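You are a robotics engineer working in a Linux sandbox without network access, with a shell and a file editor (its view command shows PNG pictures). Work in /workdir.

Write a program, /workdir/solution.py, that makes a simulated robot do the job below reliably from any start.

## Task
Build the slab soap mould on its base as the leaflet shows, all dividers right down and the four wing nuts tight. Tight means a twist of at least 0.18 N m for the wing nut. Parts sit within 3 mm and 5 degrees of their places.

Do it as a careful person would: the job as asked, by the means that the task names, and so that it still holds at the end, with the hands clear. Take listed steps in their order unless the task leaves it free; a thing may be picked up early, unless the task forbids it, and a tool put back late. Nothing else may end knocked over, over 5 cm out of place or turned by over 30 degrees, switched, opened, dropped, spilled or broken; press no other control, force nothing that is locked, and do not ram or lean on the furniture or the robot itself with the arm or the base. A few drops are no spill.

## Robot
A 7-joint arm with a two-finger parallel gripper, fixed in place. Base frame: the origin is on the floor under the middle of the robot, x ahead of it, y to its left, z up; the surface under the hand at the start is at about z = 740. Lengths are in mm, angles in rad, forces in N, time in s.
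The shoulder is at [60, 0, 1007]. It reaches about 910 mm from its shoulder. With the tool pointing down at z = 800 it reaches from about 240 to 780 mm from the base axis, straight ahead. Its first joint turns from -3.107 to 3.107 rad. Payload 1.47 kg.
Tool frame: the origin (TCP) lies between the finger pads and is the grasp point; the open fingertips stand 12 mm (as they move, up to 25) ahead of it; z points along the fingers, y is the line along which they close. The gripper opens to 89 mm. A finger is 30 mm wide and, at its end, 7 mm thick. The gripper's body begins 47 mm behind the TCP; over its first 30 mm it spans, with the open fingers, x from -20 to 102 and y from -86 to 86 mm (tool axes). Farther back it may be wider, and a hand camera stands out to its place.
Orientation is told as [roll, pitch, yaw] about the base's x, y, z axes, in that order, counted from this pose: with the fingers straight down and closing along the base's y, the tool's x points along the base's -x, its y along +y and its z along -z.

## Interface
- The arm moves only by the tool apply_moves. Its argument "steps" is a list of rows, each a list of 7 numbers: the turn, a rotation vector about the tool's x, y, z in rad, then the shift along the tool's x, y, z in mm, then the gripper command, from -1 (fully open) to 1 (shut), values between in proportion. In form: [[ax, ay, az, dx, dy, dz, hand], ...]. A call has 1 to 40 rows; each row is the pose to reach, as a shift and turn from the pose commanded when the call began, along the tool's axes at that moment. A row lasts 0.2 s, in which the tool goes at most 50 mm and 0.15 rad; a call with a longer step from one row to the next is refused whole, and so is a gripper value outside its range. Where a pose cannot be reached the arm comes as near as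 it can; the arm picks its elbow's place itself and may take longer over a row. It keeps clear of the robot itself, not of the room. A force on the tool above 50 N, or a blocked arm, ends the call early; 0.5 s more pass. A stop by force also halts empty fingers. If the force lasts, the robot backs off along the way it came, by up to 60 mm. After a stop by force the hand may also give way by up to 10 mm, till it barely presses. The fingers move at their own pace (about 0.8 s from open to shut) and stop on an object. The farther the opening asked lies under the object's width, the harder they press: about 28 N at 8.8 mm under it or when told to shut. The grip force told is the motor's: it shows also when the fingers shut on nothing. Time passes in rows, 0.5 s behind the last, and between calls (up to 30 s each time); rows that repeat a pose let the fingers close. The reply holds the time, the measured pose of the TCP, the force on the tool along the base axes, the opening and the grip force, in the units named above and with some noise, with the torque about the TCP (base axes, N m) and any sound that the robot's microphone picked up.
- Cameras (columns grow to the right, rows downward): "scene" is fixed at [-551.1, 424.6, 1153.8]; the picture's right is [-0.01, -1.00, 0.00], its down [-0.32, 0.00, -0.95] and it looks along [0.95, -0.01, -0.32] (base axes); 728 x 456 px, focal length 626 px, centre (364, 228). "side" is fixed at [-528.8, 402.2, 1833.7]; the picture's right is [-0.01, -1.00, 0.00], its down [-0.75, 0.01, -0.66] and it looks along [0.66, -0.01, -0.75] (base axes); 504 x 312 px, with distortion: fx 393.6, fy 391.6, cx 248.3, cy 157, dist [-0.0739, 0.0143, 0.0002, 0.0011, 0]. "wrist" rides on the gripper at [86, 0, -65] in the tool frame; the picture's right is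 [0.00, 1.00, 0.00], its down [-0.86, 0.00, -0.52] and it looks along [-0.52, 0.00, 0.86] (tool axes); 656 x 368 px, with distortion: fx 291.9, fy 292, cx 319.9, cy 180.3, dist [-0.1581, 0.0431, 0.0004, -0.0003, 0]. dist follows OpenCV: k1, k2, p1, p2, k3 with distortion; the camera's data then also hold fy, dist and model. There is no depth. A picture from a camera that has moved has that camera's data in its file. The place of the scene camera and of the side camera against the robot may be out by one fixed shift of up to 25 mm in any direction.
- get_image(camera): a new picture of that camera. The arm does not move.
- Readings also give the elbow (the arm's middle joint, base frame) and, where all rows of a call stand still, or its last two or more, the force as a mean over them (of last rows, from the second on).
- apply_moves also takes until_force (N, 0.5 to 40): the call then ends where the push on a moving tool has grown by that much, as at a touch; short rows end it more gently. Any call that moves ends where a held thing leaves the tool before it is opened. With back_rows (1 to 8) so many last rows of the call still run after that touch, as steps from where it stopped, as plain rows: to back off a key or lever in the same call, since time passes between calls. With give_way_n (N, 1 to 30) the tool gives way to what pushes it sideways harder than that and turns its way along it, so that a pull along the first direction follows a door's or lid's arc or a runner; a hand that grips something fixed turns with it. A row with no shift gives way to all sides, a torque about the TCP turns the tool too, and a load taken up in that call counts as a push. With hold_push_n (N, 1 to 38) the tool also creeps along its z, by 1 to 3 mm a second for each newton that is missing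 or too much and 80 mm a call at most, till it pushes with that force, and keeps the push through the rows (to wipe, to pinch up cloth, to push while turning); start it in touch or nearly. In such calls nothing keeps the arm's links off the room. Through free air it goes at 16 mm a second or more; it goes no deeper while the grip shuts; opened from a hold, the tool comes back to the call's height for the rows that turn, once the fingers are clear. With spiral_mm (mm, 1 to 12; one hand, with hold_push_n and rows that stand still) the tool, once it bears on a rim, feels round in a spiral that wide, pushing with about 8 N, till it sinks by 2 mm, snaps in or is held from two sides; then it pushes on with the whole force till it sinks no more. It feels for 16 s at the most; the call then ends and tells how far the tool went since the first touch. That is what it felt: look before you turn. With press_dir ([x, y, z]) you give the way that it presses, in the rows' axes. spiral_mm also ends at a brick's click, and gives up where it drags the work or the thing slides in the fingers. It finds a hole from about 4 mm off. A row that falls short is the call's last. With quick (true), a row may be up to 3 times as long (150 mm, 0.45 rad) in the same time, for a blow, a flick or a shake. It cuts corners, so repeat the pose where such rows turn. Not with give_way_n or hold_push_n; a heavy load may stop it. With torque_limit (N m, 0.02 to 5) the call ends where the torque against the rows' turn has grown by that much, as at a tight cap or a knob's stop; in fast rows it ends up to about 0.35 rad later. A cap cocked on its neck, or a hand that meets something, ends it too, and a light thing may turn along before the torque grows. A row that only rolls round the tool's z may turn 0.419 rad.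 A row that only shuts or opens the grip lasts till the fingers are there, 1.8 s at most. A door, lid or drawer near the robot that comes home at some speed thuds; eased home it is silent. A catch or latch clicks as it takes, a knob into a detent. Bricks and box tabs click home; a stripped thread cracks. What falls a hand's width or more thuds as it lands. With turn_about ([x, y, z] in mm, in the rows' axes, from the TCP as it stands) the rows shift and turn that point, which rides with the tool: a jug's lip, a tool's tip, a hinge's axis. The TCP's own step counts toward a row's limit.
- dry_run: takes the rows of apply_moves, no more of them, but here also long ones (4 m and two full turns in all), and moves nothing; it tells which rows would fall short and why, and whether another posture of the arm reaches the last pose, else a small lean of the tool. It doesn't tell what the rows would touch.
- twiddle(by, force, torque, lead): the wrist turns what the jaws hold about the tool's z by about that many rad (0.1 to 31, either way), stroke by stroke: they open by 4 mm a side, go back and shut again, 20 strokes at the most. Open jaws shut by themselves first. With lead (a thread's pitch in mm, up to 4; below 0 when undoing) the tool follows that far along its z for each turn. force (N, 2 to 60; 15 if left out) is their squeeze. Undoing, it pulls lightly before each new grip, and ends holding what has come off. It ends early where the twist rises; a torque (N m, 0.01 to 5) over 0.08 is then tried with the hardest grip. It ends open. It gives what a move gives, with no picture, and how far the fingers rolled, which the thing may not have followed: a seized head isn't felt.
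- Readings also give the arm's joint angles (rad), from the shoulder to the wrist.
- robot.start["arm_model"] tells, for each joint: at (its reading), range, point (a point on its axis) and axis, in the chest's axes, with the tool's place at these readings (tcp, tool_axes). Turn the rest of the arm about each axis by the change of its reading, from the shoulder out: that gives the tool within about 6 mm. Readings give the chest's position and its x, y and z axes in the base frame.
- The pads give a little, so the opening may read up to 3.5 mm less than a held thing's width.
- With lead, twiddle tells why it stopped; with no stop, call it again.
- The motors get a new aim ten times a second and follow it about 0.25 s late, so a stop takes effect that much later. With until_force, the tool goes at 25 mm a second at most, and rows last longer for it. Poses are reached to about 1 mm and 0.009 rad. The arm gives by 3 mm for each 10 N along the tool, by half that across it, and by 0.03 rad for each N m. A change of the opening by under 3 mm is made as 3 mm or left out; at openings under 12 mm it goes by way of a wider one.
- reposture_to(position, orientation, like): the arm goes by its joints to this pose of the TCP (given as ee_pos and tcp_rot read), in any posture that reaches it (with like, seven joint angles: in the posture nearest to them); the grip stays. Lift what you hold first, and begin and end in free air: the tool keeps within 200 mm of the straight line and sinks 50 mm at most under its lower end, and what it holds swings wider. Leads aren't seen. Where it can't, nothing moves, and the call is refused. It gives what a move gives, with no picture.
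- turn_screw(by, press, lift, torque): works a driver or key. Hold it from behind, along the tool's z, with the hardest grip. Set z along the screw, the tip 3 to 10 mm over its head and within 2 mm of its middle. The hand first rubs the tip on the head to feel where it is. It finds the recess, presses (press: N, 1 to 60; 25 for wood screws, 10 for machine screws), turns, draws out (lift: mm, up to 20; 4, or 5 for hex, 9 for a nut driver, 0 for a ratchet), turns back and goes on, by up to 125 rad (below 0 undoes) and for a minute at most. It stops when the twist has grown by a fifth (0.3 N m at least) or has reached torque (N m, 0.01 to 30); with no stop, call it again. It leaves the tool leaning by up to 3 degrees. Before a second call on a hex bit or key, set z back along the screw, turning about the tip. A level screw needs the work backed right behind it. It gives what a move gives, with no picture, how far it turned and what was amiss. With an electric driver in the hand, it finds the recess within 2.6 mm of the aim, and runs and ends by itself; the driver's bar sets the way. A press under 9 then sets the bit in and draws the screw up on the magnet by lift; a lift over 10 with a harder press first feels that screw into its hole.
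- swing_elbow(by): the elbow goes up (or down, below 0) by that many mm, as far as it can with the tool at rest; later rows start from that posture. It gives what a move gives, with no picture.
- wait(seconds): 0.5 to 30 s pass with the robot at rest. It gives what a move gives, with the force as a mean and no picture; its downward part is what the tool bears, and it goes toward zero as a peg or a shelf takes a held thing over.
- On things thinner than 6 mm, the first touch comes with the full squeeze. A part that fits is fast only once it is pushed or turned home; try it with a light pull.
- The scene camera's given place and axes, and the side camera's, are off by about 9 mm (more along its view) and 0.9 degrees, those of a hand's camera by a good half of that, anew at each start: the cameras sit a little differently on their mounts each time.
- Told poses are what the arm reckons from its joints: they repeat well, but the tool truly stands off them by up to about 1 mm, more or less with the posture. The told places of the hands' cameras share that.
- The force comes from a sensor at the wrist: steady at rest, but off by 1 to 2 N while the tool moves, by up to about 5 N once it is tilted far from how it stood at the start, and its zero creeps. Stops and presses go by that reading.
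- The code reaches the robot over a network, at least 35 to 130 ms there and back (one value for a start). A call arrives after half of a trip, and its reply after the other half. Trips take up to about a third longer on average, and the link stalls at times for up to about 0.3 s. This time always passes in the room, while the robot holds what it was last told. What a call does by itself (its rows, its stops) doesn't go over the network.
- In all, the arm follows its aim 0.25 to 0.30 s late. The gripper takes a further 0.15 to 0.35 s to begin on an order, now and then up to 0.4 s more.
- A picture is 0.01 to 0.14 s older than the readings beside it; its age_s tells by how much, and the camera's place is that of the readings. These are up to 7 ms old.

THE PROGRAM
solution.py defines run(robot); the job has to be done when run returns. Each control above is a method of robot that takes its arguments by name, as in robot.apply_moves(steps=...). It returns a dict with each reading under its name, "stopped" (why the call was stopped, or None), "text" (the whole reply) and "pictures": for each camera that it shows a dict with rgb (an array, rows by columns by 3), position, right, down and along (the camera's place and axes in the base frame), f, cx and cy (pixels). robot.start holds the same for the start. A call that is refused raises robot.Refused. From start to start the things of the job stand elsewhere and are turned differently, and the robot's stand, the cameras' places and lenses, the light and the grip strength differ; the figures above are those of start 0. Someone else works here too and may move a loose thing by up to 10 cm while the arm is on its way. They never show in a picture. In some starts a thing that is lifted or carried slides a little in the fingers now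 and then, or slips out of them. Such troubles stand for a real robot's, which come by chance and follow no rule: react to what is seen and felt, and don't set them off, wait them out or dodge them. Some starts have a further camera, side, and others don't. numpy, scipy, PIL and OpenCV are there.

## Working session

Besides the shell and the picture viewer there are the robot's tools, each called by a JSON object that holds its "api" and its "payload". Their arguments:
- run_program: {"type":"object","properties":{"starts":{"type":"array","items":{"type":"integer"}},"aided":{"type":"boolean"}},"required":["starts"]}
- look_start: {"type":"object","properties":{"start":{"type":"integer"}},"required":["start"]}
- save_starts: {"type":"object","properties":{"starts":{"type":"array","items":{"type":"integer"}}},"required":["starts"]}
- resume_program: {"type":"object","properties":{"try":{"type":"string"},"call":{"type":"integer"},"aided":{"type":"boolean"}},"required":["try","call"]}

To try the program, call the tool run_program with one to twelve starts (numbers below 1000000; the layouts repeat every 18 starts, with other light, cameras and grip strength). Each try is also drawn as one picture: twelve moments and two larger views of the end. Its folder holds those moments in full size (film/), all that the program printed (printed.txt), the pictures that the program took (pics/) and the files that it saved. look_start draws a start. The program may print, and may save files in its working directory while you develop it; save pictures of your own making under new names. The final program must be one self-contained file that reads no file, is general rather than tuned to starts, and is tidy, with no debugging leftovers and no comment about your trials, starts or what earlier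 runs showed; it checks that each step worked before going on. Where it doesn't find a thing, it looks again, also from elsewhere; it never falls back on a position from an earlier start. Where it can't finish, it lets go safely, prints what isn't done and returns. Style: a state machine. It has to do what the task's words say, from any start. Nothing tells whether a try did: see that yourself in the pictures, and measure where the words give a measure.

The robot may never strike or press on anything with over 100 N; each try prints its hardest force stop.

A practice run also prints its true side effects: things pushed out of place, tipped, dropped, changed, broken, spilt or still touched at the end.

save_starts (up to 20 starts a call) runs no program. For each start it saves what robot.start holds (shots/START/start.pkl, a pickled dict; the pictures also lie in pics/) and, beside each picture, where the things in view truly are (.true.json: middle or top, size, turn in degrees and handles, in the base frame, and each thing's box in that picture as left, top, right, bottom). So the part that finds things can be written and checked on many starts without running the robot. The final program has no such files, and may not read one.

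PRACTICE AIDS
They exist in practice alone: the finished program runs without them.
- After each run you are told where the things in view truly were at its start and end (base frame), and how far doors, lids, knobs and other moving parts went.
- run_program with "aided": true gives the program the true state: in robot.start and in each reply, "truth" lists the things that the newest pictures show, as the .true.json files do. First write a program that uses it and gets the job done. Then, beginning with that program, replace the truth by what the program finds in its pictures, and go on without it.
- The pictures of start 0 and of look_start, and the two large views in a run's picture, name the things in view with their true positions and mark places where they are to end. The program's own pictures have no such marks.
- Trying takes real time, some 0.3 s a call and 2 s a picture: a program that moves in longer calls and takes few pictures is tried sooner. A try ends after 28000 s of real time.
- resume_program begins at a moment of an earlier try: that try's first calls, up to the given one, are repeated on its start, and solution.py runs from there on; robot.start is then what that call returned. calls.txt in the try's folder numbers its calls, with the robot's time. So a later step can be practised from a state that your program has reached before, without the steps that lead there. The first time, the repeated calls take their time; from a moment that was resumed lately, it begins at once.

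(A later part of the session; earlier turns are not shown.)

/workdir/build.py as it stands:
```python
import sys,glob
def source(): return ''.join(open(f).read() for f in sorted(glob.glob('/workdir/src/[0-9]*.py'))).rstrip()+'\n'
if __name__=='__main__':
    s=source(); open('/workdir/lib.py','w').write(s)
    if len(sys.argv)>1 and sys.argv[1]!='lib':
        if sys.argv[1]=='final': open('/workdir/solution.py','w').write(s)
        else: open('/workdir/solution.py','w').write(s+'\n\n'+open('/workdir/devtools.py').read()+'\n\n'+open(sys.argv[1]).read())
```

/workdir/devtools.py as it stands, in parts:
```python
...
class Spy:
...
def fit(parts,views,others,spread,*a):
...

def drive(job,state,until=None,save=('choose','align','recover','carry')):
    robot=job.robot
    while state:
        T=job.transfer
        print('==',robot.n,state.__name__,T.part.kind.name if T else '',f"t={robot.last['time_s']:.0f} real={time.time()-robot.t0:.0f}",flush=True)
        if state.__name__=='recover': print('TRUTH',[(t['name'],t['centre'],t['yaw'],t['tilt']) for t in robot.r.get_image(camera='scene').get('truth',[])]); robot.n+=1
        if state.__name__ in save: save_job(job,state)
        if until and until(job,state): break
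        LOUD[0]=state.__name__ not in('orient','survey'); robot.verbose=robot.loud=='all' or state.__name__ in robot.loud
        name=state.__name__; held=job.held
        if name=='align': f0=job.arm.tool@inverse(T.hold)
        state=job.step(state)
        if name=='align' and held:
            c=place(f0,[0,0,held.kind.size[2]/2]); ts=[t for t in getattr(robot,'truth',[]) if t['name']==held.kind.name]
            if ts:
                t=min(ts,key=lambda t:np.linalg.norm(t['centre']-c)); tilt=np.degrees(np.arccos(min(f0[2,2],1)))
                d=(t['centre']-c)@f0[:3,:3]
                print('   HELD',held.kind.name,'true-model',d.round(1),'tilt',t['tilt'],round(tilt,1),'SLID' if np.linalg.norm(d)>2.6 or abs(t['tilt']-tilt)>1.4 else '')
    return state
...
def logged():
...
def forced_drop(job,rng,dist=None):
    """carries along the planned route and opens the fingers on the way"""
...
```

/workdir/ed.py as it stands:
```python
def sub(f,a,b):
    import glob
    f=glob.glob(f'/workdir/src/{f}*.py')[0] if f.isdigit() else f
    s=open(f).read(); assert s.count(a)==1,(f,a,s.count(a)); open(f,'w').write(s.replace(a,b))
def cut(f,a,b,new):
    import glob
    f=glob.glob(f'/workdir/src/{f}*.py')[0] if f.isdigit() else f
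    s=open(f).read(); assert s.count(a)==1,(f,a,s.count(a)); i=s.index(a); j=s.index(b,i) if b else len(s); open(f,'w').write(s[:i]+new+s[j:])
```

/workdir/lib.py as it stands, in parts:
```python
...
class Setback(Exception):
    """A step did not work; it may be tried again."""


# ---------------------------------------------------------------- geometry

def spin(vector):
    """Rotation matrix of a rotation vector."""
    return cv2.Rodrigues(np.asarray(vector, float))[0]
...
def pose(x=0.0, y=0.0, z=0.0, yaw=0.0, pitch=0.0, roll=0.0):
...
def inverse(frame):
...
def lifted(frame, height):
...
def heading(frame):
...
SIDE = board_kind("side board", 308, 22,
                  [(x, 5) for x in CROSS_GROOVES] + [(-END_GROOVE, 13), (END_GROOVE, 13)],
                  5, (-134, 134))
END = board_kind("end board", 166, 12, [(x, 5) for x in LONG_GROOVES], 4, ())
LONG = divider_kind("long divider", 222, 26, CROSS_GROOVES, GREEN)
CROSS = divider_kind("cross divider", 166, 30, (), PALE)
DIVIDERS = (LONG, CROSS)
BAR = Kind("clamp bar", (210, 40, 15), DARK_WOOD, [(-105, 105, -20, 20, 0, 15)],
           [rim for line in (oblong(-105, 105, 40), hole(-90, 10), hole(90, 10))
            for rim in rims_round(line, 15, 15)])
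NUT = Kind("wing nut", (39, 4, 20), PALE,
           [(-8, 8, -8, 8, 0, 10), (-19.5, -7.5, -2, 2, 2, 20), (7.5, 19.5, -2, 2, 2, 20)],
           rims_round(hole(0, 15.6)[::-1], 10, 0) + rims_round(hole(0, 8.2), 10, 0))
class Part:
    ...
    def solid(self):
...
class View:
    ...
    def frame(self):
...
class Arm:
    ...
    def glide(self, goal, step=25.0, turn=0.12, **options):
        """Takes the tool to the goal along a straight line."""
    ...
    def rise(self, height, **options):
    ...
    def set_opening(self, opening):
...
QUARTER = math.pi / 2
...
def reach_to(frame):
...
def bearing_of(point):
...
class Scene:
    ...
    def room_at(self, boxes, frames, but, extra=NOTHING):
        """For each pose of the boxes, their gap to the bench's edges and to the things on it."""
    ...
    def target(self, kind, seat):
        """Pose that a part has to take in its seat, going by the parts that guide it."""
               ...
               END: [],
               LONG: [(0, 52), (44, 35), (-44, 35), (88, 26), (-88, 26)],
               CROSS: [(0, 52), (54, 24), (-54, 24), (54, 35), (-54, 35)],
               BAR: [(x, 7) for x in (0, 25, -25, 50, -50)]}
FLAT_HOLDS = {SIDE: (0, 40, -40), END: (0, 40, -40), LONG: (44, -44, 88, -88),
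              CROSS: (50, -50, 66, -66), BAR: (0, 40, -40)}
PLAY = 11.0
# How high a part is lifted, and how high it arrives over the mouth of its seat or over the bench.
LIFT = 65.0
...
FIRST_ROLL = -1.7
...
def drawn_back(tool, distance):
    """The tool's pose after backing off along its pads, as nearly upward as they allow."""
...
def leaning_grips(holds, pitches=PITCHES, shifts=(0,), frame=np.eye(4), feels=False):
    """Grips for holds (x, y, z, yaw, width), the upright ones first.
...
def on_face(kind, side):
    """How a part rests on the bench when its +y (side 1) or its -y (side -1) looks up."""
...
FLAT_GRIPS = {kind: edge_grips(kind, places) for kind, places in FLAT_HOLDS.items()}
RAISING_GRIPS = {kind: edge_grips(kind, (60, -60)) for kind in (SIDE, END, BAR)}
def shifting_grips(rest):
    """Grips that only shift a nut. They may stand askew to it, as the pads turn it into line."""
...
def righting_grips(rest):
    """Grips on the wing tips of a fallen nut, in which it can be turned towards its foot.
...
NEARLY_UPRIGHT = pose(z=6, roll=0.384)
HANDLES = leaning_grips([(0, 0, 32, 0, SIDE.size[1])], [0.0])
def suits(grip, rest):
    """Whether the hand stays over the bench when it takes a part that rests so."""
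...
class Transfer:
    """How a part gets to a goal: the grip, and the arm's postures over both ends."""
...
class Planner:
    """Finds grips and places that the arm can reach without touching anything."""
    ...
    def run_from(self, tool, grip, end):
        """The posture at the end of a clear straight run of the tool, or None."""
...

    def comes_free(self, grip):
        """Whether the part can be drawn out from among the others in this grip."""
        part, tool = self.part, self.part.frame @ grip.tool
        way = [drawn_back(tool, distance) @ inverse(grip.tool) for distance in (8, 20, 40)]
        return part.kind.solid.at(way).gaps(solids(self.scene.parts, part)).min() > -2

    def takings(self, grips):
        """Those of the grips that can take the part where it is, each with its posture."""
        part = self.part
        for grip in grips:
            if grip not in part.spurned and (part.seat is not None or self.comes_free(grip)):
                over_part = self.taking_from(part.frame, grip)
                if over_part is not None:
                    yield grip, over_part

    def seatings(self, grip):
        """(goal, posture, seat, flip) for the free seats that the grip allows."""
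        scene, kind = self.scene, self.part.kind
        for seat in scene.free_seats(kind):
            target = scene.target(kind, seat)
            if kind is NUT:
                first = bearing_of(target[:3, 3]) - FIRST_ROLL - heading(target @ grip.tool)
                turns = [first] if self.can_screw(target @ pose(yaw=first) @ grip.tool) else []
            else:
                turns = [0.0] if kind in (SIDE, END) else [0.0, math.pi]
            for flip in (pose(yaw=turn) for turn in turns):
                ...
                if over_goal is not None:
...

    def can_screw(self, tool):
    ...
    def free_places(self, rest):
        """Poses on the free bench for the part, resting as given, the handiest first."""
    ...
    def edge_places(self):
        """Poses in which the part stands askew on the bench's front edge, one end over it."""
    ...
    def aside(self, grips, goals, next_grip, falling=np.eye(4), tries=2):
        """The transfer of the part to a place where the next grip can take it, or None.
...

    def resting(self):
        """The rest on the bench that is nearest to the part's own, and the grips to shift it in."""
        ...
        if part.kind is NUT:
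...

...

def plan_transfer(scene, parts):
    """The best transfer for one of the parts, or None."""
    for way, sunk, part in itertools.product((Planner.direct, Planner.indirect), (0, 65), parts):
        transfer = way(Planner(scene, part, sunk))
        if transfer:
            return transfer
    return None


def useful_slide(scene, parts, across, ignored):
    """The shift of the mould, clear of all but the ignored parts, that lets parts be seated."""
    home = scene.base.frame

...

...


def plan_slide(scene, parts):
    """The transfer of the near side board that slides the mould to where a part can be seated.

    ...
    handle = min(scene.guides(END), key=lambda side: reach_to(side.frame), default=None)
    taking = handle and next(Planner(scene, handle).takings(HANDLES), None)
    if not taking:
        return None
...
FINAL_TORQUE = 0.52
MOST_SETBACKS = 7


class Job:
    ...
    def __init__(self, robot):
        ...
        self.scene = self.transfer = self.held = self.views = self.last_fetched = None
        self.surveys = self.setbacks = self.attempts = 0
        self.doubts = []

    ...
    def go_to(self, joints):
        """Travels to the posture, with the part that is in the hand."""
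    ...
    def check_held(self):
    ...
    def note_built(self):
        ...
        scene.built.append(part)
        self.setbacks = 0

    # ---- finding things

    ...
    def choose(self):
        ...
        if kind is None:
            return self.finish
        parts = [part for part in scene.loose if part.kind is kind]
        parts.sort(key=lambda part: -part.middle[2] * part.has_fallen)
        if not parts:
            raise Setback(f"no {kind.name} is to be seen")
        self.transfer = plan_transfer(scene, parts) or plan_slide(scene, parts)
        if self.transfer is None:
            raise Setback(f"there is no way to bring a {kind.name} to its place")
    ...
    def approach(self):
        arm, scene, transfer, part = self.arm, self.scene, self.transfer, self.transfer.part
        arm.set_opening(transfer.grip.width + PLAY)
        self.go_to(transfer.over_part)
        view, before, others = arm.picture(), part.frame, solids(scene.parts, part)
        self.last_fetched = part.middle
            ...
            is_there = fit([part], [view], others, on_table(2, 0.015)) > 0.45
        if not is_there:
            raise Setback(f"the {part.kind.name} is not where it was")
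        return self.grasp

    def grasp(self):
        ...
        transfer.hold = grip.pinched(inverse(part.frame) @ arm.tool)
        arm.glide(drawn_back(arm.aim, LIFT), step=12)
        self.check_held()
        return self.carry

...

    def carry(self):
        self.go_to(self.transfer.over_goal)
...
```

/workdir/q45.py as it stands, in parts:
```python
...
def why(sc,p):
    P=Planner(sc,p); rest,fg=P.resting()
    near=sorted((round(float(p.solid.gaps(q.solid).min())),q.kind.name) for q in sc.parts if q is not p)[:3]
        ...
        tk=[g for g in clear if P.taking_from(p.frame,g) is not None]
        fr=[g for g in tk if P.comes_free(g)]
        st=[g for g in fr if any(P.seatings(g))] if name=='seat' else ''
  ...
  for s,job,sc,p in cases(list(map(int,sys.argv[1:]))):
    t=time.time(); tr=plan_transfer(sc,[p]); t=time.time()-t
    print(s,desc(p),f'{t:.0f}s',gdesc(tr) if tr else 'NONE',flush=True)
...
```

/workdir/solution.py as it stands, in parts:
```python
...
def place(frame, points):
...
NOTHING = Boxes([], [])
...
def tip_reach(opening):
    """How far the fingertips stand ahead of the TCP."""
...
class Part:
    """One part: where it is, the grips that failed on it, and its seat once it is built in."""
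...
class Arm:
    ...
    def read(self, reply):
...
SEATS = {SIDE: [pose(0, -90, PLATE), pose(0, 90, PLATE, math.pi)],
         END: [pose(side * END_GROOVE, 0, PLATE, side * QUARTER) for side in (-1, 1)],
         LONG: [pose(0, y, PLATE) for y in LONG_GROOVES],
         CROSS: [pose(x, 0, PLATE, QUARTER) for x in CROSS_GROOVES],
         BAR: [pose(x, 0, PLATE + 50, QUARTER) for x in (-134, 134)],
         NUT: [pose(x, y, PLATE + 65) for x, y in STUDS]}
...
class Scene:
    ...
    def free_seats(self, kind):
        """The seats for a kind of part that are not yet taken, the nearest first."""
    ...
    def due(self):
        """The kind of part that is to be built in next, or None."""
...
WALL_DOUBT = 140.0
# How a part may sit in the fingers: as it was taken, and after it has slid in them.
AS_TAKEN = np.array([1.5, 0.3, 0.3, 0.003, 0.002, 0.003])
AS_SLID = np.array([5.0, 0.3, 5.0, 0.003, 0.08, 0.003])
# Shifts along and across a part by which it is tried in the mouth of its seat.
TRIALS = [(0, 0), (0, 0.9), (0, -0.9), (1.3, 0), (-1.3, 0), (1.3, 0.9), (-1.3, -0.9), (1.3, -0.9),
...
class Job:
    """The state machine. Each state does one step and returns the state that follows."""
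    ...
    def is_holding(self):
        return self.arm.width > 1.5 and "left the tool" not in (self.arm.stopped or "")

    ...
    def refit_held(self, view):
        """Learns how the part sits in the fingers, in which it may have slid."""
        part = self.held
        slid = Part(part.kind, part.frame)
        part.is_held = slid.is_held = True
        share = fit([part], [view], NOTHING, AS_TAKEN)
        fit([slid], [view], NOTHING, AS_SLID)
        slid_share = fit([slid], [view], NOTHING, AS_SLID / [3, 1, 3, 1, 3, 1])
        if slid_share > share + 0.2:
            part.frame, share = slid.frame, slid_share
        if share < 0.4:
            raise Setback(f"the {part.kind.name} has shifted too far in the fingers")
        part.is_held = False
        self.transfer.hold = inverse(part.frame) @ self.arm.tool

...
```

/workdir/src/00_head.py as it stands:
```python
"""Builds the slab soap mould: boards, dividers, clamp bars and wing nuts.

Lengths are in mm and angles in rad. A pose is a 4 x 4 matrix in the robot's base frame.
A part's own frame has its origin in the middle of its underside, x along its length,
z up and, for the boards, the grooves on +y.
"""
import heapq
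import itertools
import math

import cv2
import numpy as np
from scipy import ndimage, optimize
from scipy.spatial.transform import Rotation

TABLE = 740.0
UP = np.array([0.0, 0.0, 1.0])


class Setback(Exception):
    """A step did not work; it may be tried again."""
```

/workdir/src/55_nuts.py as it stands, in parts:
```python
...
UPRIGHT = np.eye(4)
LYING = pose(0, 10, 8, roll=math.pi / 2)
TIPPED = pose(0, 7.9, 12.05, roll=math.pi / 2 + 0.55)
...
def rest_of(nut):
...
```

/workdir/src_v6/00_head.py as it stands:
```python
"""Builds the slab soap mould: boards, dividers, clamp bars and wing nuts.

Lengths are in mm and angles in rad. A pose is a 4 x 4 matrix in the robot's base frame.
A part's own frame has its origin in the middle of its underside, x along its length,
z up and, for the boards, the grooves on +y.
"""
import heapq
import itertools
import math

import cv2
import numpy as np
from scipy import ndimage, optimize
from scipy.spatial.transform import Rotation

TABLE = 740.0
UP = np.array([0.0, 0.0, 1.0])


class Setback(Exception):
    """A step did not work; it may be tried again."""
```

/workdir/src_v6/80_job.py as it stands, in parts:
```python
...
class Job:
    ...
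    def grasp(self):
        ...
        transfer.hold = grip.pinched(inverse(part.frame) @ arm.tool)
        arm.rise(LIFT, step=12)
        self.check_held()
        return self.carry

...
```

View /workdir/v/m.jpg

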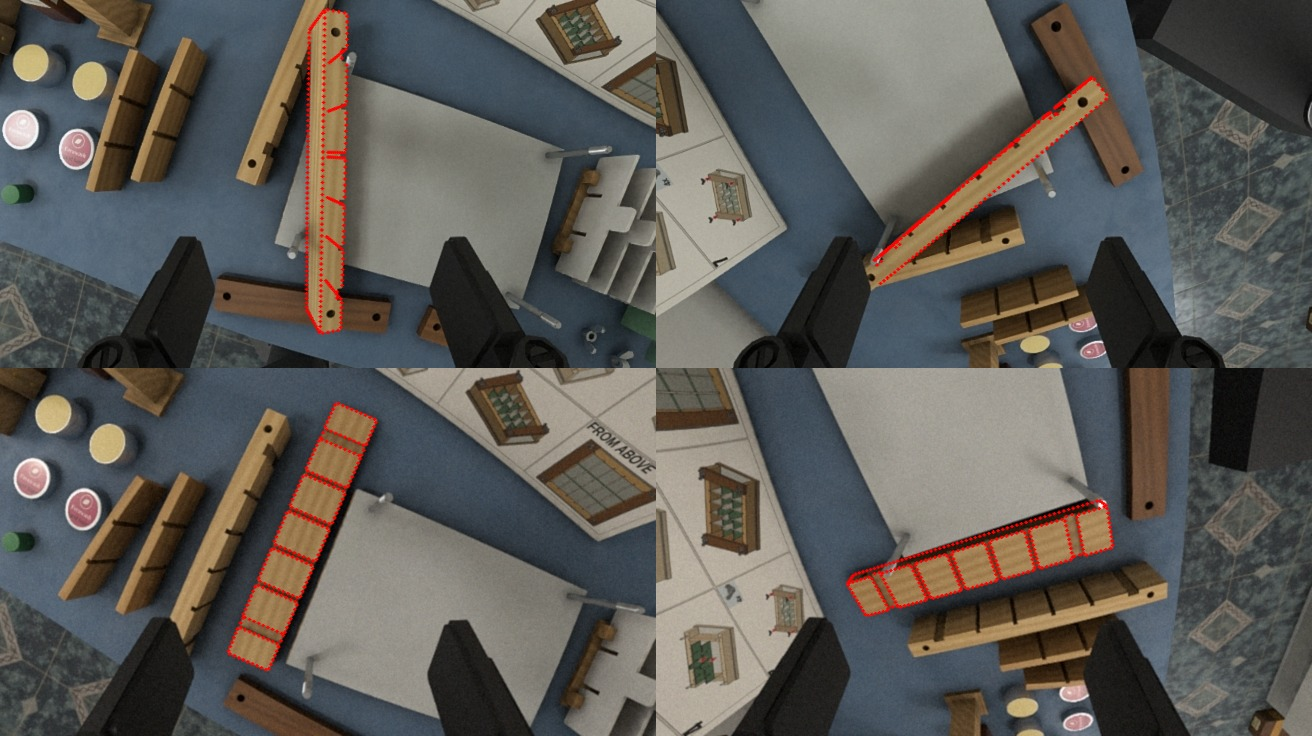

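```bash
cd /workdir && cp -r src src_v7 && cat > e_.py <<'E'
from ed import *
cut('75','    def comes_free(self, grip):','    def takings(self, grips):','')
sub('75','''            if grip not in part.spurned and (part.seat is not None or self.comes_free(grip)):
''','''            if grip not in part.spurned:
''')
sub('75','''               LONG: [(0, 52), (44, 35), (-44, 35), (88, 26), (-88, 26)],
               CROSS: [(0, 52), (54, 24), (-54, 24), (54, 35), (-54, 35)],
''','''               LONG: [(0, 52)] + [(x, z) for z in (26, 35) for x in (44, -44, 88, -88, 108, -108)],
               CROSS: [(0, 52)] + [(x, z) for z in (24, 35) for x in (54, -54, 80, -80)],
''')
sub('75','''FLAT_HOLDS = {SIDE: (0, 40, -40), END: (0, 40, -40), LONG: (44, -44, 88, -88),
              CROSS: (50, -50, 66, -66), BAR: (0, 40, -40)}
''','''FLAT_HOLDS = {SIDE: (0, 40, -40, 80, -80), END: (0, 40, -40, 70, -70), BAR: (0, 40, -40, 70, -70),
              LONG: (44, -44, 88, -88, 108, -108), CROSS: (50, -50, 66, -66, 80, -80)}
''')
cut('75','    def resting(self):','def plan_transfer(','''    def restings(self):
        """Rests on the bench near to the part's own, each with the grips to shift it in."""
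        part, upward = self.part, self.part.frame[2, 1]
        if part.kind is NUT:
            return [(rest_of(part), shifting_grips(rest_of(part)))]
        standing = [(UPRIGHT, self.grips)] if abs(upward) < 0.85 else []
        lying = [(on_face(part.kind, np.sign(upward)), FLAT_GRIPS[part.kind])]
        return standing + (lying if abs(upward) > 0.45 else [])

    def shift(self):
        """The transfer of the part, resting as it does, to a handier place, or None."""
        for rest, grips in self.restings():
            grips = [grip for grip in grips if suits(grip, rest)]
            transfer = self.aside(grips, self.free_places(rest), grips[0])
            if transfer:
                return transfer
        return None

    def indirect(self):
        """The transfer that brings the part nearer to a state in which it can be seated."""
        return next(filter(None, itertools.starmap(self.onward_from, self.restings())), None)

    def onward_from(self, rest, shifting):
        kind = self.part.kind
        later_rest = rest if kind in DIVIDERS else UPRIGHT
        wanted = next((grip for grip in self.grips
                       if suits(grip, later_rest) and any(self.seatings(grip))), None)
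        if wanted is None:
            return None
        transfer, grips = None, [wanted]
        if rest is not later_rest and kind is not NUT:
            grips = [grip for grip in RAISING_GRIPS[kind] if suits(grip, rest)]
            transfer = self.aside(grips, self.edge_places(), wanted, tries=8)
        elif rest is LYING:
            grips = righting_grips(rest)
            transfer = self.aside(grips, self.free_places(NEARLY_UPRIGHT), wanted,
                                  inverse(NEARLY_UPRIGHT))
        elif rest is TIPPED:
            grips, let_go = righting_grips(rest), lifted(LYING, 4)
            transfer = self.aside(grips, self.free_places(let_go), righting_grips(LYING)[0],
                                  inverse(let_go) @ LYING)
        return transfer or self.aside(shifting, self.free_places(rest), grips[0])

    def drag(self):
        """The transfer in which the shut fingers, bearing on the part, drag it into the open."""
        scene, part = self.scene, self.part
        ignored = [part] + [other for other in scene.loose if other.kind is NUT]
        rated = []
        for angle in heading(part.frame) + np.arange(12) * math.pi / 6:
            steps = np.arange(0, 200, 10)
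            moves = [pose(step * math.cos(angle), step * math.sin(angle)) for step in steps]
            rooms = scene.room_at(part.solid, moves, ignored)
            count = np.argmin(np.r_[rooms > min(rooms[0], 2) - 2, False])
            rated += [(min(room, 25) - step / 30 - max(reach_to(move @ part.frame) - 600, 0) / 5,
                       move) for step, move, room in zip(steps, moves[:count], rooms) if step > 15]
        touch = inverse(part.frame) @ pose(*part.middle, heading(part.frame))
        holds = [(0, 0, part.kind.size[1] / 2 + 4, yaw, 0) for yaw in (0, QUARTER)]
        takings = list(self.takings(leaning_grips(holds, frame=touch)))
        for _, move in sorted(rated, key=lambda pair: -pair[0]):
            for grip, over_part in takings:
                tool = part.frame @ grip.tool
                if self.run_from(move @ tool, grip, tool) is not None:
                    return Transfer(part, grip, over_part, move @ part.frame, None)
        return None


''')
sub('75','''def useful_slide(''','''def plan_drag(scene, parts):
    """The transfer that drags one of the fallen parts to where it can be gripped, or None."""
    drags = (Planner(scene, part, 65).drag() for part in parts if part.has_fallen)
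    return next(filter(None, drags), None)


def useful_slide(''')
sub('80','''        self.transfer = plan_transfer(scene, parts) or plan_slide(scene, parts)
''','''        self.transfer = (plan_transfer(scene, parts) or plan_slide(scene, parts)
                         or plan_drag(scene, parts))
''')
sub('80','''        arm.glide(drawn_back(arm.aim, LIFT), step=12)
        self.check_held()
''','''        arm.rise(LIFT, step=12)
        self.check_held()
''')
E
python3 e_.py; python3 build.py lib
sed -i 's/tr=plan_transfer(sc,\[p\]); t=time.time()-t$/tr=plan_transfer(sc,[p]) or plan_drag(sc,[p]); t=time.time()-t/; s/P=Planner(sc,p); rest,fg=P.resting()/P=Planner(sc,p); rest,fg=P.restings()[-1]/; s/fr=\[g for g in tk if P.comes_free(g)\]/fr=tk/' q45.py
sed -i 's/^    print(s,desc(p),f.{t:.0f}s.,gdesc(tr) if tr else .NONE.,flush=True)/    if not tr or tr.seat is None or abs(p.frame[2,2])<0.97: print(s,desc(p),f"{t:.0f}s",(gdesc(tr)+(" DRAG from "+str(place(inverse(sc.bench),p.frame[:3,3]).round()) if tr.over_goal is None else "")) if tr else "NONE",flush=True)/' q45.py
export OMP_NUM_THREADS=1; (python3 q45.py 0 1 2 3 4 > o1.txt 2>&1 &  python3 q45.py 5 6 7 9 10 > o2.txt 2>&1; wait); cat o1.txt o2.txt | cut -c1-220; sed -n 1,30p src/55_nuts.py
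```

```text
0 long divider [630. 111. 751.] yaw -141 tilt 110 2s NONE
   near [(-4, 'wing nut'), (20, 'wing nut'), (37, 'long divider')] rack -1 leaflet 80 reach 568 bench [-17. 238.  11.]
   seat 252 up 10 clear 0 take 0 free 0 seat 0
   shift 120 up 60 clear 0 take 0 free 0 seat 0
0 end board [141. 662. 746.] yaw -140 tilt 89 0s w=50 tips=[-60.  -4.  25.] dir=[ 0. -1. -0.] tilt 1->90  aside [-800.   18.    0.]
1 long divider [616. 173. 788.] yaw 44 tilt 31 2s w=46 tips=[108.   3.  22.] dir=[-0.17 -0.99 -0.  ] tilt 60->10 feels aside [-690.   68.    2.]
1 long divider [615. 153. 778.] yaw -135 tilt 8 2s w=4 tips=[108.   0.  26.] dir=[-0.5   0.   -0.87] tilt 30->30  aside [-630.  150.    0.]
2 long divider [635. 104. 782.] yaw 38 tilt 45 5s w=4 tips=[-108.    0.   35.] dir=[ 0.  0. -1.] tilt 45->0  aside [-750.   90.    0.]
2 side board [287. 430. 800.] yaw -118 tilt 19 0s w=22 tips=[ 0.  0. 12.] dir=[ 0.  0. -1.] tilt 19->0  SEAT
3 long divider [571. 252. 794.] yaw 128 tilt 90 0s w=26 tips=[ 0.  6. 46.] dir=[-0.   -0.93 -0.36] tilt 21->69 feels SEAT
4 long divider [658. 406. 802.] yaw -88 tilt 72 1s w=46 tips=[-44.  -0.  22.] dir=[ 0.  1. -0.] tilt 24->0 feels aside [-699.  156.    2.]
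5 long divider [ 432. -234.  781.] yaw 179 tilt 35 0s w=4 tips=[44.  0. 24.] dir=[ 0.  0. -1.] tilt 35->0  SEAT
/workdir/q44.py:6: RuntimeWarning: invalid value encountered in arccos
  return f"w={g.width:.0f} tips={tips[:3,3].round()} dir={g.tool[:3,2].round(2)} tilt {np.degrees(np.arccos(-t[2,2])):.0f}->{np.degrees(np.arccos(-e[2,2])):.0f} {'feels' if g.feels else ''} {'SEAT' if T.seat is not None 
5 side board [494. 253. 751.] yaw -175 tilt 89 4s w=0 tips=[ 0. 15. 25.] dir=[-0.   -1.   -0.01] tilt nan->nan  aside [-628.  285.   11.] DRAG from [-611.  260.   11.]
6 long divider [782. 402. 769.] yaw -126 tilt 90 1s w=46 tips=[108.  -6.  22.] dir=[-0.34  0.94 -0.  ] tilt 6->20 feels aside [-764.  137.    2.]
6 end board [ 98. 633. 745.] yaw -125 tilt 90 1s w=50 tips=[60.  4. 25.] dir=[ 0.  1. -0.] tilt 0->90  aside [-775.   18.    0.]
7 long divider [533. 222. 792.] yaw -3 tilt 75 0s w=26 tips=[-0. -8. 49.] dir=[ 0.    0.43 -0.9 ] tilt 52->26  SEAT
7 side board [173. 635. 752.] yaw -132 tilt 90 1s w=50 tips=[60. -3. 25.] dir=[-0.17 -0.99 -0.  ] tilt 10->90  aside [-175.   18.    0.]
9 long divider [639. 166. 766.] yaw -157 tilt 110 1s w=46 tips=[108.  -0.  22.] dir=[ 0.  1. -0.] tilt 20->0 feels aside [-669.  142.    2.]
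# ---------------------------------------------------------------- finding the nuts

WING = [(7, 9), (11.5, 18.7), (15.7, 19.8), (19.5, 16.5), (19.5, 12), (11.5, 3.5), (7.5, 1.5)]
NUT_PIECES = [np.array([(side * x, y, z) for x, z in WING for y in (-2, 2)]) for side in (-1, 1)]
NUT_PIECES.append(np.array([(x, y, z) for x, y in hole(0, 15.4) for z in (0, 10)]))
# How a nut rests on the bench: on its foot, on its side, or tipped over onto both wings.
UPRIGHT = np.eye(4)
LYING = pose(0, 10, 8, roll=math.pi / 2)
TIPPED = pose(0, 7.9, 12.05, roll=math.pi / 2 + 0.55)
RESTS = (UPRIGHT, LYING, TIPPED)


def greyness(view):
    """For each pixel, from 0 for the bench's blue to 1 for bare metal."""
    red, green, blue = np.moveaxis(cv2.GaussianBlur(view.light, (0, 0), 0.6) + 0.003, -1, 0)
    bench = np.median((red / blue)[bench_colour(view)])
    grey = np.clip(1.7 * (red / blue - bench) / (1 - bench) - 0.2, 0, 1)
    return np.where((red > 1.6 * blue) | (green > 1.35 * np.maximum(red, blue)), np.nan, grey)


class Patch:
    """The bench round a point as one view shows it, to be compared with the outline of a nut."""

    CELL, HALF = 0.4, 54.0

    def __init__(self, view, point, bench):
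        self.frame = bench @ pose(*place(inverse(bench), point)[:2])
        self.eye = place(inverse(self.frame), view.eye)
        grid = level_grid(self.frame, -self.HALF, self.HALF, -self.HALF, self.HALF, self.CELL)
        self.grey = view.at(greyness(view), grid)
```

```bash
cd /workdir && cat > e_.py <<'E'
from ed import *
cut('75','    def restings(self):','    def indirect(self):','''    def restings(self):
        """Rests on the bench near to the part's own, each with the grips to shift it in."""
        part, upward = self.part, self.part.frame[2, 1]
        if part.kind is NUT:
            return [(rest_of(part), shifting_grips(rest_of(part)))]
        rests = [(UPRIGHT, self.grips)] if abs(upward) < 0.85 else []
        if abs(upward) > 0.45:
            rests.append((on_face(part.kind, np.sign(upward)), FLAT_GRIPS[part.kind]))
        return [(rest, [grip for grip in grips if suits(grip, rest)]) for rest, grips in rests]

    def shift(self):
        """The transfer of the part, resting as it does, to a handier place, or None."""
        return first(self.aside(grips, self.free_places(rest), grips[0])
                     for rest, grips in self.restings())

''')
sub('75','''        return next(filter(None, itertools.starmap(self.onward_from, self.restings())), None)
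''','''        return first(self.onward_from(*resting) for resting in self.restings())
''')
sub('75','''        wanted = next((grip for grip in self.grips
                       if suits(grip, later_rest) and any(self.seatings(grip))), None)
''','''        wanted = first(grip for grip in self.grips
                       if suits(grip, later_rest) and any(self.seatings(grip)))
''')
sub('75','''        touch = inverse(part.frame) @ pose(*part.middle, heading(part.frame))
        holds = [(0, 0, part.kind.size[1] / 2 + 4, yaw, 0) for yaw in (0, QUARTER)]
        takings = list(self.takings(leaning_grips(holds, frame=touch)))
''','''        level = pose(*part.solid.frames[0, :3, 3], heading(part.frame))
        holds = [(x, 0, part.kind.size[1] / 2 + 4 + x * part.frame[2, 0], yaw, 0)
                 for x in (0, 40, -40) for yaw in (0, QUARTER)]
        takings = list(self.takings(leaning_grips(holds, frame=inverse(part.frame) @ level)))
''')
cut('75','def plan_transfer(scene, parts):','def useful_slide(','''def plan_transfer(scene, parts):
    """The best transfer for one of the parts, or None."""
    return first(way(Planner(scene, part, sunk)) for way, sunk, part
                 in itertools.product((Planner.direct, Planner.indirect), (0, 65), parts))


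def plan_drag(scene, parts):
    """The transfer that drags one of the fallen parts to where it can be gripped, or None."""
    return first(Planner(scene, part, 65).drag() for part in parts if part.has_fallen)


''')
sub('75','''                first = bearing_of(target[:3, 3]) - FIRST_ROLL - heading(target @ grip.tool)
                turns = [first] if self.can_screw(target @ pose(yaw=first) @ grip.tool) else []
''','''                start = bearing_of(target[:3, 3]) - FIRST_ROLL - heading(target @ grip.tool)
                turns = [start] if self.can_screw(target @ pose(yaw=start) @ grip.tool) else []
''')
sub('75','''    taking = handle and next(Planner(scene, handle).takings(HANDLES), None)
''','''    taking = handle and first(Planner(scene, handle).takings(HANDLES))
''')
sub('00','''    """A step did not work; it may be tried again."""
''','''    """A step did not work; it may be tried again."""


def first(results):
    """The first of the results that is not None, or None."""
    return next((result for result in results if result is not None), None)
''')
sub('80','''        if not is_there:
            raise Setback(f"the {part.kind.name} is not where it was")
        return self.grasp
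''','''        if not is_there:
            raise Setback(f"the {part.kind.name} is not where it was")
        return self.grasp if transfer.grip.width else self.drag
''')
sub('80','''        arm.set_opening(transfer.grip.width + PLAY)
        self.go_to(transfer.over_part)
''','''        arm.set_opening(transfer.grip.width and transfer.grip.width + PLAY)
        self.go_to(transfer.over_part)
''')
sub('80','''    def carry(self):''','''    def drag(self):
        """Bears on a fallen part with the shut fingers and drags it along."""
        arm, transfer, part = self.arm, self.transfer, self.transfer.part
        start = part.frame @ transfer.grip.tool
        arm.glide(lifted(start, 25), step=10, until_force=5)
        arm.rise(-40, step=1.5, until_force=7)
        arm.glide(transfer.goal @ inverse(part.frame) @ arm.aim, step=5, until_force=20)
        part.frame = pose(*(arm.tool - start)[:2, 3]) @ part.frame
        arm.rise(LIFT, step=15)
        return self.sight_fallen

    def carry(self):''')
sub('80','''        self.surveys = self.setbacks = self.attempts = 0
''','''        self.surveys = self.setbacks = self.choices = self.attempts = 0
''')
sub('80','''        self.setbacks = 0

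''','''        self.setbacks = self.choices = 0

''')
sub('80','''            return self.finish
        parts =''','''            return self.finish
        self.choices += 1
        if self.choices > MOST_CHOICES:
            return self.give_up
        parts =''')
sub('80','''MOST_SETBACKS = 7
''','''# How often the work on one part may go wrong, and how often it may be planned anew.
MOST_SETBACKS = 9
MOST_CHOICES = 40
''')
E
python3 e_.py; grep -n "first" src/*.py | grep -v "first(" | head -20; python3 build.py lib; export OMP_NUM_THREADS=1;  (python3 q45.py 0 1 2 > o1.txt 2>&1 &  python3 q45.py 5 6 7 > o2.txt 2>&1; wait); cat o1.txt o2.txt | cut -c1-200
```

```text
src/00_head.py:25:    """The first of the results that is not None, or None."""
src/30_parts.py:130:    """Moves the first part to the pose, and the others with it."""
src/40_camera.py:192:    first = parts[0]
src/40_camera.py:193:    length = first.kind.size[0] / 2
src/40_camera.py:195:    nearest = min(np.linalg.norm(view.eye - first.frame[:3, 3]) for view in views)
src/40_camera.py:196:    scale = views[0].focal[0] / max(nearest - first.kind.size[2], 70)
src/40_camera.py:199:        return [marks(part, view, Boxes.joined([others, solids(parts, part)]), reach, first.frame)
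src/40_camera.py:210:    carry_along(parts, first.frame @ nudge(total))
src/40_camera.py:216:        carry_along(parts, first.frame @ nudge(change))
src/50_finding.py:10:    """Sets a first white balance: the brighter pixels are mostly wall, paper and base."""
src/50_finding.py:77:    """The likeliest places of a bright oblong in an image: (column, row, angle), best first."""
src/50_finding.py:198:    first, last = on_line[[0, -1]]
src/50_finding.py:199:    foot = bench @ pose(along[first], line[first], yaw=math.atan(slope), roll=math.radians(62))
src/50_finding.py:200:    width = max(math.hypot(along[last] - along[first], line[last] - line[first]), 420)
src/57_fallen.py:29:        rows = [(start + way * (k + 0.5) / count, unit(way), first, second)
src/57_fallen.py:30:                for start, way, first, second in lines
src/60_arm.py:31:    swung = [start + [first, -share * start[1], third, 0, 0, 0, 0]
src/60_arm.py:32:             for first, share, third in ((0.4, 0, 0), (0, 0, 0.7), (0.3, 0.5, 0.5))]
src/60_arm.py:33:    upright = [[first, 0, bearing - first, 1.6, 0, 1.54, roll]
src/60_arm.py:35:               for first in (start[0], bearing)]
0 long divider [630. 111. 751.] yaw -141 tilt 110 3s w=0 tips=[ 0. -6. 20.] dir=[-0.06  0.87  0.49] tilt 10->10  aside [-61. 113.  22.] DRAG from [-48. 242.  22.]
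0 end board [141. 662. 746.] yaw -140 tilt 89 1s w=50 tips=[-60.  -4.  25.] dir=[ 0. -1. -0.] tilt 1->90  aside [-800.   18.    0.]
1 long divider [616. 173. 788.] yaw 44 tilt 31 2s w=46 tips=[108.   3.  22.] dir=[-0.17 -0.99 -0.  ] tilt 60->10 feels aside [-690.   68.    2.]
1 long divider [615. 153. 778.] yaw -135 tilt 8 2s w=4 tips=[108.   0.  26.] dir=[-0.5   0.   -0.87] tilt 30->30  aside [-630.  150.    0.]
2 long divider [635. 104. 782.] yaw 38 tilt 45 3s w=4 tips=[-108.    0.   35.] dir=[ 0.  0. -1.] tilt 45->0  aside [-750.   90.    0.]
2 side board [287. 430. 800.] yaw -118 tilt 19 0s w=22 tips=[ 0.  0. 12.] dir=[ 0.  0. -1.] tilt 19->0  SEAT
5 long divider [ 432. -234.  781.] yaw 179 tilt 35 0s w=4 tips=[44.  0. 24.] dir=[ 0.  0. -1.] tilt 35->0  SEAT
/workdir/q44.py:6: RuntimeWarning: invalid value encountered in arccos
  return f"w={g.width:.0f} tips={tips[:3,3].round()} dir={g.tool[:3,2].round(2)} tilt {np.degrees(np.arccos(-t[2,2])):.0f}->{np.degrees(np.arccos(-e[2,2])):.0f} {'feels' if g.feels else ''} {'SEAT' if
5 side board [494. 253. 751.] yaw -175 tilt 89 7s w=0 tips=[ 0. 15. 25.] dir=[-0.   -1.   -0.01] tilt nan->nan  aside [-628.  285.   11.] DRAG from [-611.  260.   11.]
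6 long divider [782. 402. 769.] yaw -126 tilt 90 1s w=46 tips=[108.  -6.  22.] dir=[-0.34  0.94 -0.  ] tilt 6->20 feels aside [-764.  137.    2.]
6 end board [ 98. 633. 745.] yaw -125 tilt 90 1s w=50 tips=[60.  4. 25.] dir=[ 0.  1. -0.] tilt 0->90  aside [-775.   18.    0.]
7 long divider [533. 222. 792.] yaw -3 tilt 75 0s w=26 tips=[-0. -8. 49.] dir=[ 0.    0.43 -0.9 ] tilt 52->26  SEAT
7 side board [173. 635. 752.] yaw -132 tilt 90 1s w=50 tips=[60. -3. 25.] dir=[-0.17 -0.99 -0.  ] tilt 10->90  aside [-175.   18.    0.]
```

```bash
cd /workdir && sed -i 's/\bfirst(/first_of(/g' src/00_head.py src/75_grasps.py && sed -n 108,249p src/40_camera.py
```

```text
        points, pixels, along, across, pull = (
            a[clear] for a in (points, pixels, along, across, pull))
        self.offsets = np.arange(-reach, reach + 0.01, self.STEP)
        self.slopes = np.zeros((0, len(self.offsets)))
        if self.count:
            offsets = np.arange(-reach - 2, reach + 2.01, self.STEP)
            lines = pixels[:, None] + offsets[:, None] * across[:, None]
            self.slopes = self._strengths(part, view, [lines + k * along[:, None]
                                                       for k in (-0.8, 0, 0.8)])
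        local = pull @ pivot[:3, :3]
        self.by_part = np.c_[local, np.cross(place(inverse(pivot), points), local)]
        local = pull @ view.frame[:3, :3]
        self.by_camera = -np.c_[local, np.cross(place(inverse(view.frame), points), local)]

    def _marks(self, part, view):
        """Points on the rims, with the rims' ways and the ways into their faces.

        Where the wall under a rim shows and cannot be told from the top, its foot stands in.
        """
        kind, frame = part.kind, part.frame
        points, inward = place(frame, kind.points), kind.inward @ frame[:3, :3].T
        ways = np.cross(inward, frame[:3, 2])
        wall = -(self._lay_out(view, points, ways, inward)[3] @ frame[:3, 2]) * kind.drops
        at_foot = (wall < -0.4) & ((wall > -6) | kind.sheer | part.is_held)
        return points - np.outer(kind.drops * at_foot, frame[:3, 2]), ways, inward

    @staticmethod
    def _lay_out(view, points, ways, inward):
        """The points' pixels, the rims' ways there, and the pixels across them for each mm."""
        pixels = view.project(points)
        moves = np.stack([view.project(points + 0.05 * axis) - pixels for axis in np.eye(3)], -1)
        along = unit(np.einsum("nij,nj->ni", moves, ways))
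        across = np.c_[-along[:, 1], along[:, 0]]
        pull = np.einsum("ni,nij->nj", across, moves) / 0.05
        sign = np.sign((pull * inward).sum(1))[:, None]
        return pixels, along, across * sign, pull * sign

    def _slopes(self, image, lines):
        profile = np.mean([cv2.remap(image, np.float32(pixels), None, cv2.INTER_CUBIC)
                           for pixels in lines], 0)
        return ndimage.gaussian_filter1d(profile, 2.6, 1, order=1)[:, 8:-8] / self.STEP

    def _strengths(self, part, view, lines):
        return self._slopes(view.tinted(part.kind.material.tint), lines)

    def support(self, changes):
        """How well the picture bears out each of some small changes of the part's pose."""
        index = np.round((changes @ self.by_part.T - self.offsets[0]) / self.STEP).astype(int)
        inside = (index >= 0) & (index < len(self.offsets))
        strength = np.tanh(self.slopes / 0.12)
        return (strength[np.arange(self.count), index * inside] * inside).sum(1)

    def found(self, near):
        """Offsets in pixels of the strongest edges near the rims, and which are real."""
        slopes, rows = self.slopes, np.arange(self.count)
        peaks = (slopes[:, 1:-1] >= slopes[:, :-2]) & (slopes[:, 1:-1] > slopes[:, 2:])
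        worth = peaks * slopes[:, 1:-1] * np.exp(-0.5 * (self.offsets[1:-1] / near) ** 2)
        best = worth.argmax(1) + 1
        a, b, c = (slopes[rows, best + k] for k in (-1, 0, 1))
        fine = np.clip((a - c) / (2 * np.minimum(a - 2 * b + c, -1e-9)), -1, 1)
        return self.offsets[best] + fine * self.STEP, (b > 0.02) & (worth.max(1) > 0)


def robust_solve(design, wanted, spread, so_far, tolerance):
    """Least squares that lets outliers go, with a prior of the given spread on the total."""
    change = np.zeros(len(spread))
    for k in range(8):
        scale = tolerance * max(1, 3 - k)
        weights = 1 / (1 + ((wanted - design @ change) / scale) ** 2) ** 2 / tolerance ** 2
        normal = design.T @ (design * weights[:, None]) + np.diag(spread ** -2.0)
        change = np.linalg.solve(normal, design.T @ (weights * wanted) - so_far / spread ** 2)
    return change


def on_table(shift, turn):
    """Spread of a pose for a part that rests on something level."""
    return np.array([shift, shift, 1e-3, 1e-6, 1e-6, turn])


def fit(parts, views, others, spread, marks=Edges):
    """Moves the parts, as one, onto their edges in the views, by up to about twice the spread.

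    Returns the share of their rims that the pictures bear out.
    """
    first = parts[0]
    length = first.kind.size[0] / 2
    reaches = spread * [1, 1, 1, length, length, length]
    nearest = min(np.linalg.norm(view.eye - first.frame[:3, 3]) for view in views)
    scale = views[0].focal[0] / max(nearest - first.kind.size[2], 70)

    def all_edges(reach):
        return [marks(part, view, Boxes.joined([others, solids(parts, part)]), reach, first.frame)
                for part in parts for view in views]

    axes = [np.zeros(1)] * 6
    for k in np.argsort(-reaches)[:3]:
        steps = min(math.ceil(2 * reaches[k] * scale), 10)
        axes[k] = np.linspace(-2, 2, 2 * steps + 1) * spread[k]
    changes = np.array(list(itertools.product(*axes)))
    edges = all_edges(min(math.ceil(3.5 * reaches.max() * scale) + 2, 40))
    support = sum(e.support(changes) for e in edges)
    total = changes[np.argmax(support - 0.5 * ((changes / spread) ** 2).sum(1))]
    carry_along(parts, first.frame @ nudge(total))
    for near in (3.0, 2.0, 1.2, 1.2):
        edges = all_edges(5)
        offsets, real = map(np.concatenate, zip(*(e.found(near) for e in edges)))
        design = np.concatenate([e.by_part for e in edges])[real]
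        change = robust_solve(design, offsets[real], spread, total, near / 3)
        carry_along(parts, first.frame @ nudge(change))
        total = total + change
    return (abs(offsets[real] - design @ change) < 0.8).sum() / max(len(offsets), 25)


def calibrate(parts, views, nears):
    """Fits the parts and the way the wrist camera truly sits on the hand, all at once."""
    lens = views[0].lens
    spread = np.r_[[8, 8, 12, 0.015, 0.015, 0.015],
                   np.tile([20, 20, 0.4, 1e-6, 1e-6, 0.1], len(parts)),
                   np.tile([0.2, 0.2, 0.2, 4e-4, 4e-4, 4e-4], len(views))]
    total = np.zeros(len(spread))
    for near in nears:
        rows, wanted = [], []
        for (i, part), (j, view) in itertools.product(enumerate(parts), enumerate(views)):
            edges = Edges(part, view, solids(parts, part), math.ceil(2 * near) + 1, part.frame)
            offsets, real = edges.found(near)
            block = np.zeros((edges.count, len(spread) // 6, 6))
            block[:, 0] = block[:, 1 + len(parts) + j] = edges.by_camera
            block[:, 1 + i] = edges.by_part
            rows.append(block.reshape(-1, len(spread))[real])
            wanted.append(offsets[real])
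        design, wanted = np.concatenate(rows), np.concatenate(wanted)
        change = robust_solve(design, wanted, spread, total, near / 3)
        total += change
        steps = [nudge(six) for six in change.reshape(-1, 6)]
        lens.mount = lens.mount @ steps[0]
        for part, step in zip(parts, steps[1:]):
            part.frame = part.frame @ step
        for view, step in zip(views, steps[1 + len(parts):]):
            view.jitter = view.jitter @ step
    return float(np.median(abs(wanted - design @ change)))
```

```bash
cd /workdir && cat > e_.py <<'E'
from ed import *
cut('80','''        part = self.held
        slid = Part(part.kind, part.frame)''','''        if share < 0.4:''','''        part = self.held
        slid = Part(part.kind, part.frame)
        part.is_held = slid.is_held = True
        marks = Creases if part.has_fallen else Edges
        across = abs(self.transfer.grip.tool[:3, 1])
        share = fit([part], [view], NOTHING, AS_TAKEN, marks)
        for shift, turn in AS_SLID:
            spread = np.r_[0.3 + shift * (1 - across), 0.003 + turn * across]
            slid_share = fit([slid], [view], NOTHING, spread, marks)
        if slid_share > share + (0 if part.has_fallen else 0.2):
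            part.frame, share = slid.frame, slid_share
''')
sub('80','''# How a part may sit in the fingers: as it was taken, and after it has slid in them.
AS_TAKEN = np.array([1.5, 0.3, 0.3, 0.003, 0.002, 0.003])
AS_SLID = np.array([5.0, 0.3, 5.0, 0.003, 0.08, 0.003])
''','''# How a part may sit in the fingers as it was taken, and how far it may shift and turn between
# the pads: for a rough fit and for a fine one.
AS_TAKEN = np.array([1.5, 0.3, 0.3, 0.003, 0.002, 0.003])
AS_SLID = ((4.7, 0.077), (1.4, 0.024))
''')
sub('devtools.py','''        if name=='align' and held:
''','''        if name=='choose' and job.transfer and state and (job.transfer.part.has_fallen or job.transfer.seat is None): print('   PLAN',pdesc(job.transfer.part,robot),tdesc(job.transfer,job.scene))
        if name=='sight_fallen': print('   SEEN',pdesc(T.part,robot))
        if name=='survey': print('   FOUND',[pdesc(p,robot) for p in job.scene.loose if p.has_fallen],{k.name[:4]:sum(p.kind is k for p in job.scene.loose)-len(job.scene.free_seats(k)) for k in SEATS})
        if name=='align' and held and held.has_fallen: print('   REFIT',pdesc(held,robot))
        if name=='align' and held:
''')
sub('devtools.py','''def drive(''','''def pdesc(p,robot):
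    c=p.middle; ts=[t for t in getattr(robot,'truth',[]) if t['name']==p.kind.name]; tilt=np.degrees(np.arccos(min(p.frame[2,2],1)))
    out=f'{p.kind.name} {c.round()} yaw {np.degrees(heading(p.frame)):.0f} tilt {tilt:.0f}'
    if ts:
        t=min(ts,key=lambda t:np.linalg.norm(t['centre']-c)); out+=f" | err {((t['centre']-c)@p.frame[:3,:3]).round(1)} tilt {t['tilt']}"
    return out
def tdesc(T,sc):
    t=T.part.frame@T.grip.tool; g=T.grip; tips=g.tool@pose(z=tip_reach(g.width)); e=T.goal@g.tool; a=lambda f:np.degrees(np.arccos(min(-f[2,2],1)))
    return f"|| w={g.width:.0f} tips={tips[:3,3].round()} dir={g.tool[:3,2].round(2)} tilt {a(t):.0f}->{a(e):.0f} {'SEAT' if T.seat is not None else 'aside '+str(place(inverse(sc.bench),T.goal[:3,3]).round())}"
def drive(''')
E
python3 e_.py
cat > x_g.py <<'E'
def run(robot):
    with logged():
        robot=Spy(robot,False); robot.loud='all'; job=Job(robot)
        state=drive(job,job.orient,lambda j,s:s.__name__=='choose')
        rng=np.random.default_rng(int(abs(job.scene.base.frame[0,3])*1000))
        todo={(SIDE,END)[rng.integers(2)]:rng.integers(1,3),LONG:rng.integers(1,3),CROSS:rng.integers(1,5),BAR:rng.integers(1,3)}
        def stop(j,s):
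            if s.__name__=='choose' and j.scene.due() is NUT: return True
            return s.__name__=='carry' and j.transfer.seat is not None and todo.get(j.held.kind)==len(j.scene.free_seats(j.held.kind))
        while True:
            state=drive(job,state,stop,save=('choose','align','recover','grasp','drag','set_down','survey'))
            if not state or state.__name__=='choose': break
            del todo[job.held.kind]; forced_drop(job,rng); job.arm.set_opening(0); job.setbacks+=1; state=job.recover
        print('END',state and state.__name__)
E
cat > sg.py <<'E'
"""drop-test summary: python3 sg.py 038 [start]"""
import sys,re,glob
for f in sorted(glob.glob(f'/workdir/runs/{sys.argv[1]}_start{sys.argv[2] if len(sys.argv)>2 else "*"}/log.txt')):
    print('#####',f.split('/')[-2]); last=None
    for l in open(f).read().split('\n'):
        if l.startswith('== '): cur=' '.join(l.split()[1:3])
        if l.startswith('   FOUND'): l=re.sub(r"'\w+ ?': 0,? ?",'',l)
        if re.match(r'Setback|Not done|The mould is|Traceback|DROP|END|\w*Error|   (PLAN|SEEN|FOUND|REFIT)',l) or 'left the tool' in l:
            if l.startswith('   PLAN'):
                l='PLAN '+l.split('||')[1]
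                if l==last: continue
                last=l
            if l.startswith('#'): l=l[:8]+' left the tool'
            print(f'[{cur}]',re.sub(' +',' ',l.strip())[:int(sys.argv[3]) if len(sys.argv)>3 else 170])
E
python3 build.py x_g.py; python3 -c "import ast;ast.parse(open('solution.py').read())"
```

```text
(no output)
```

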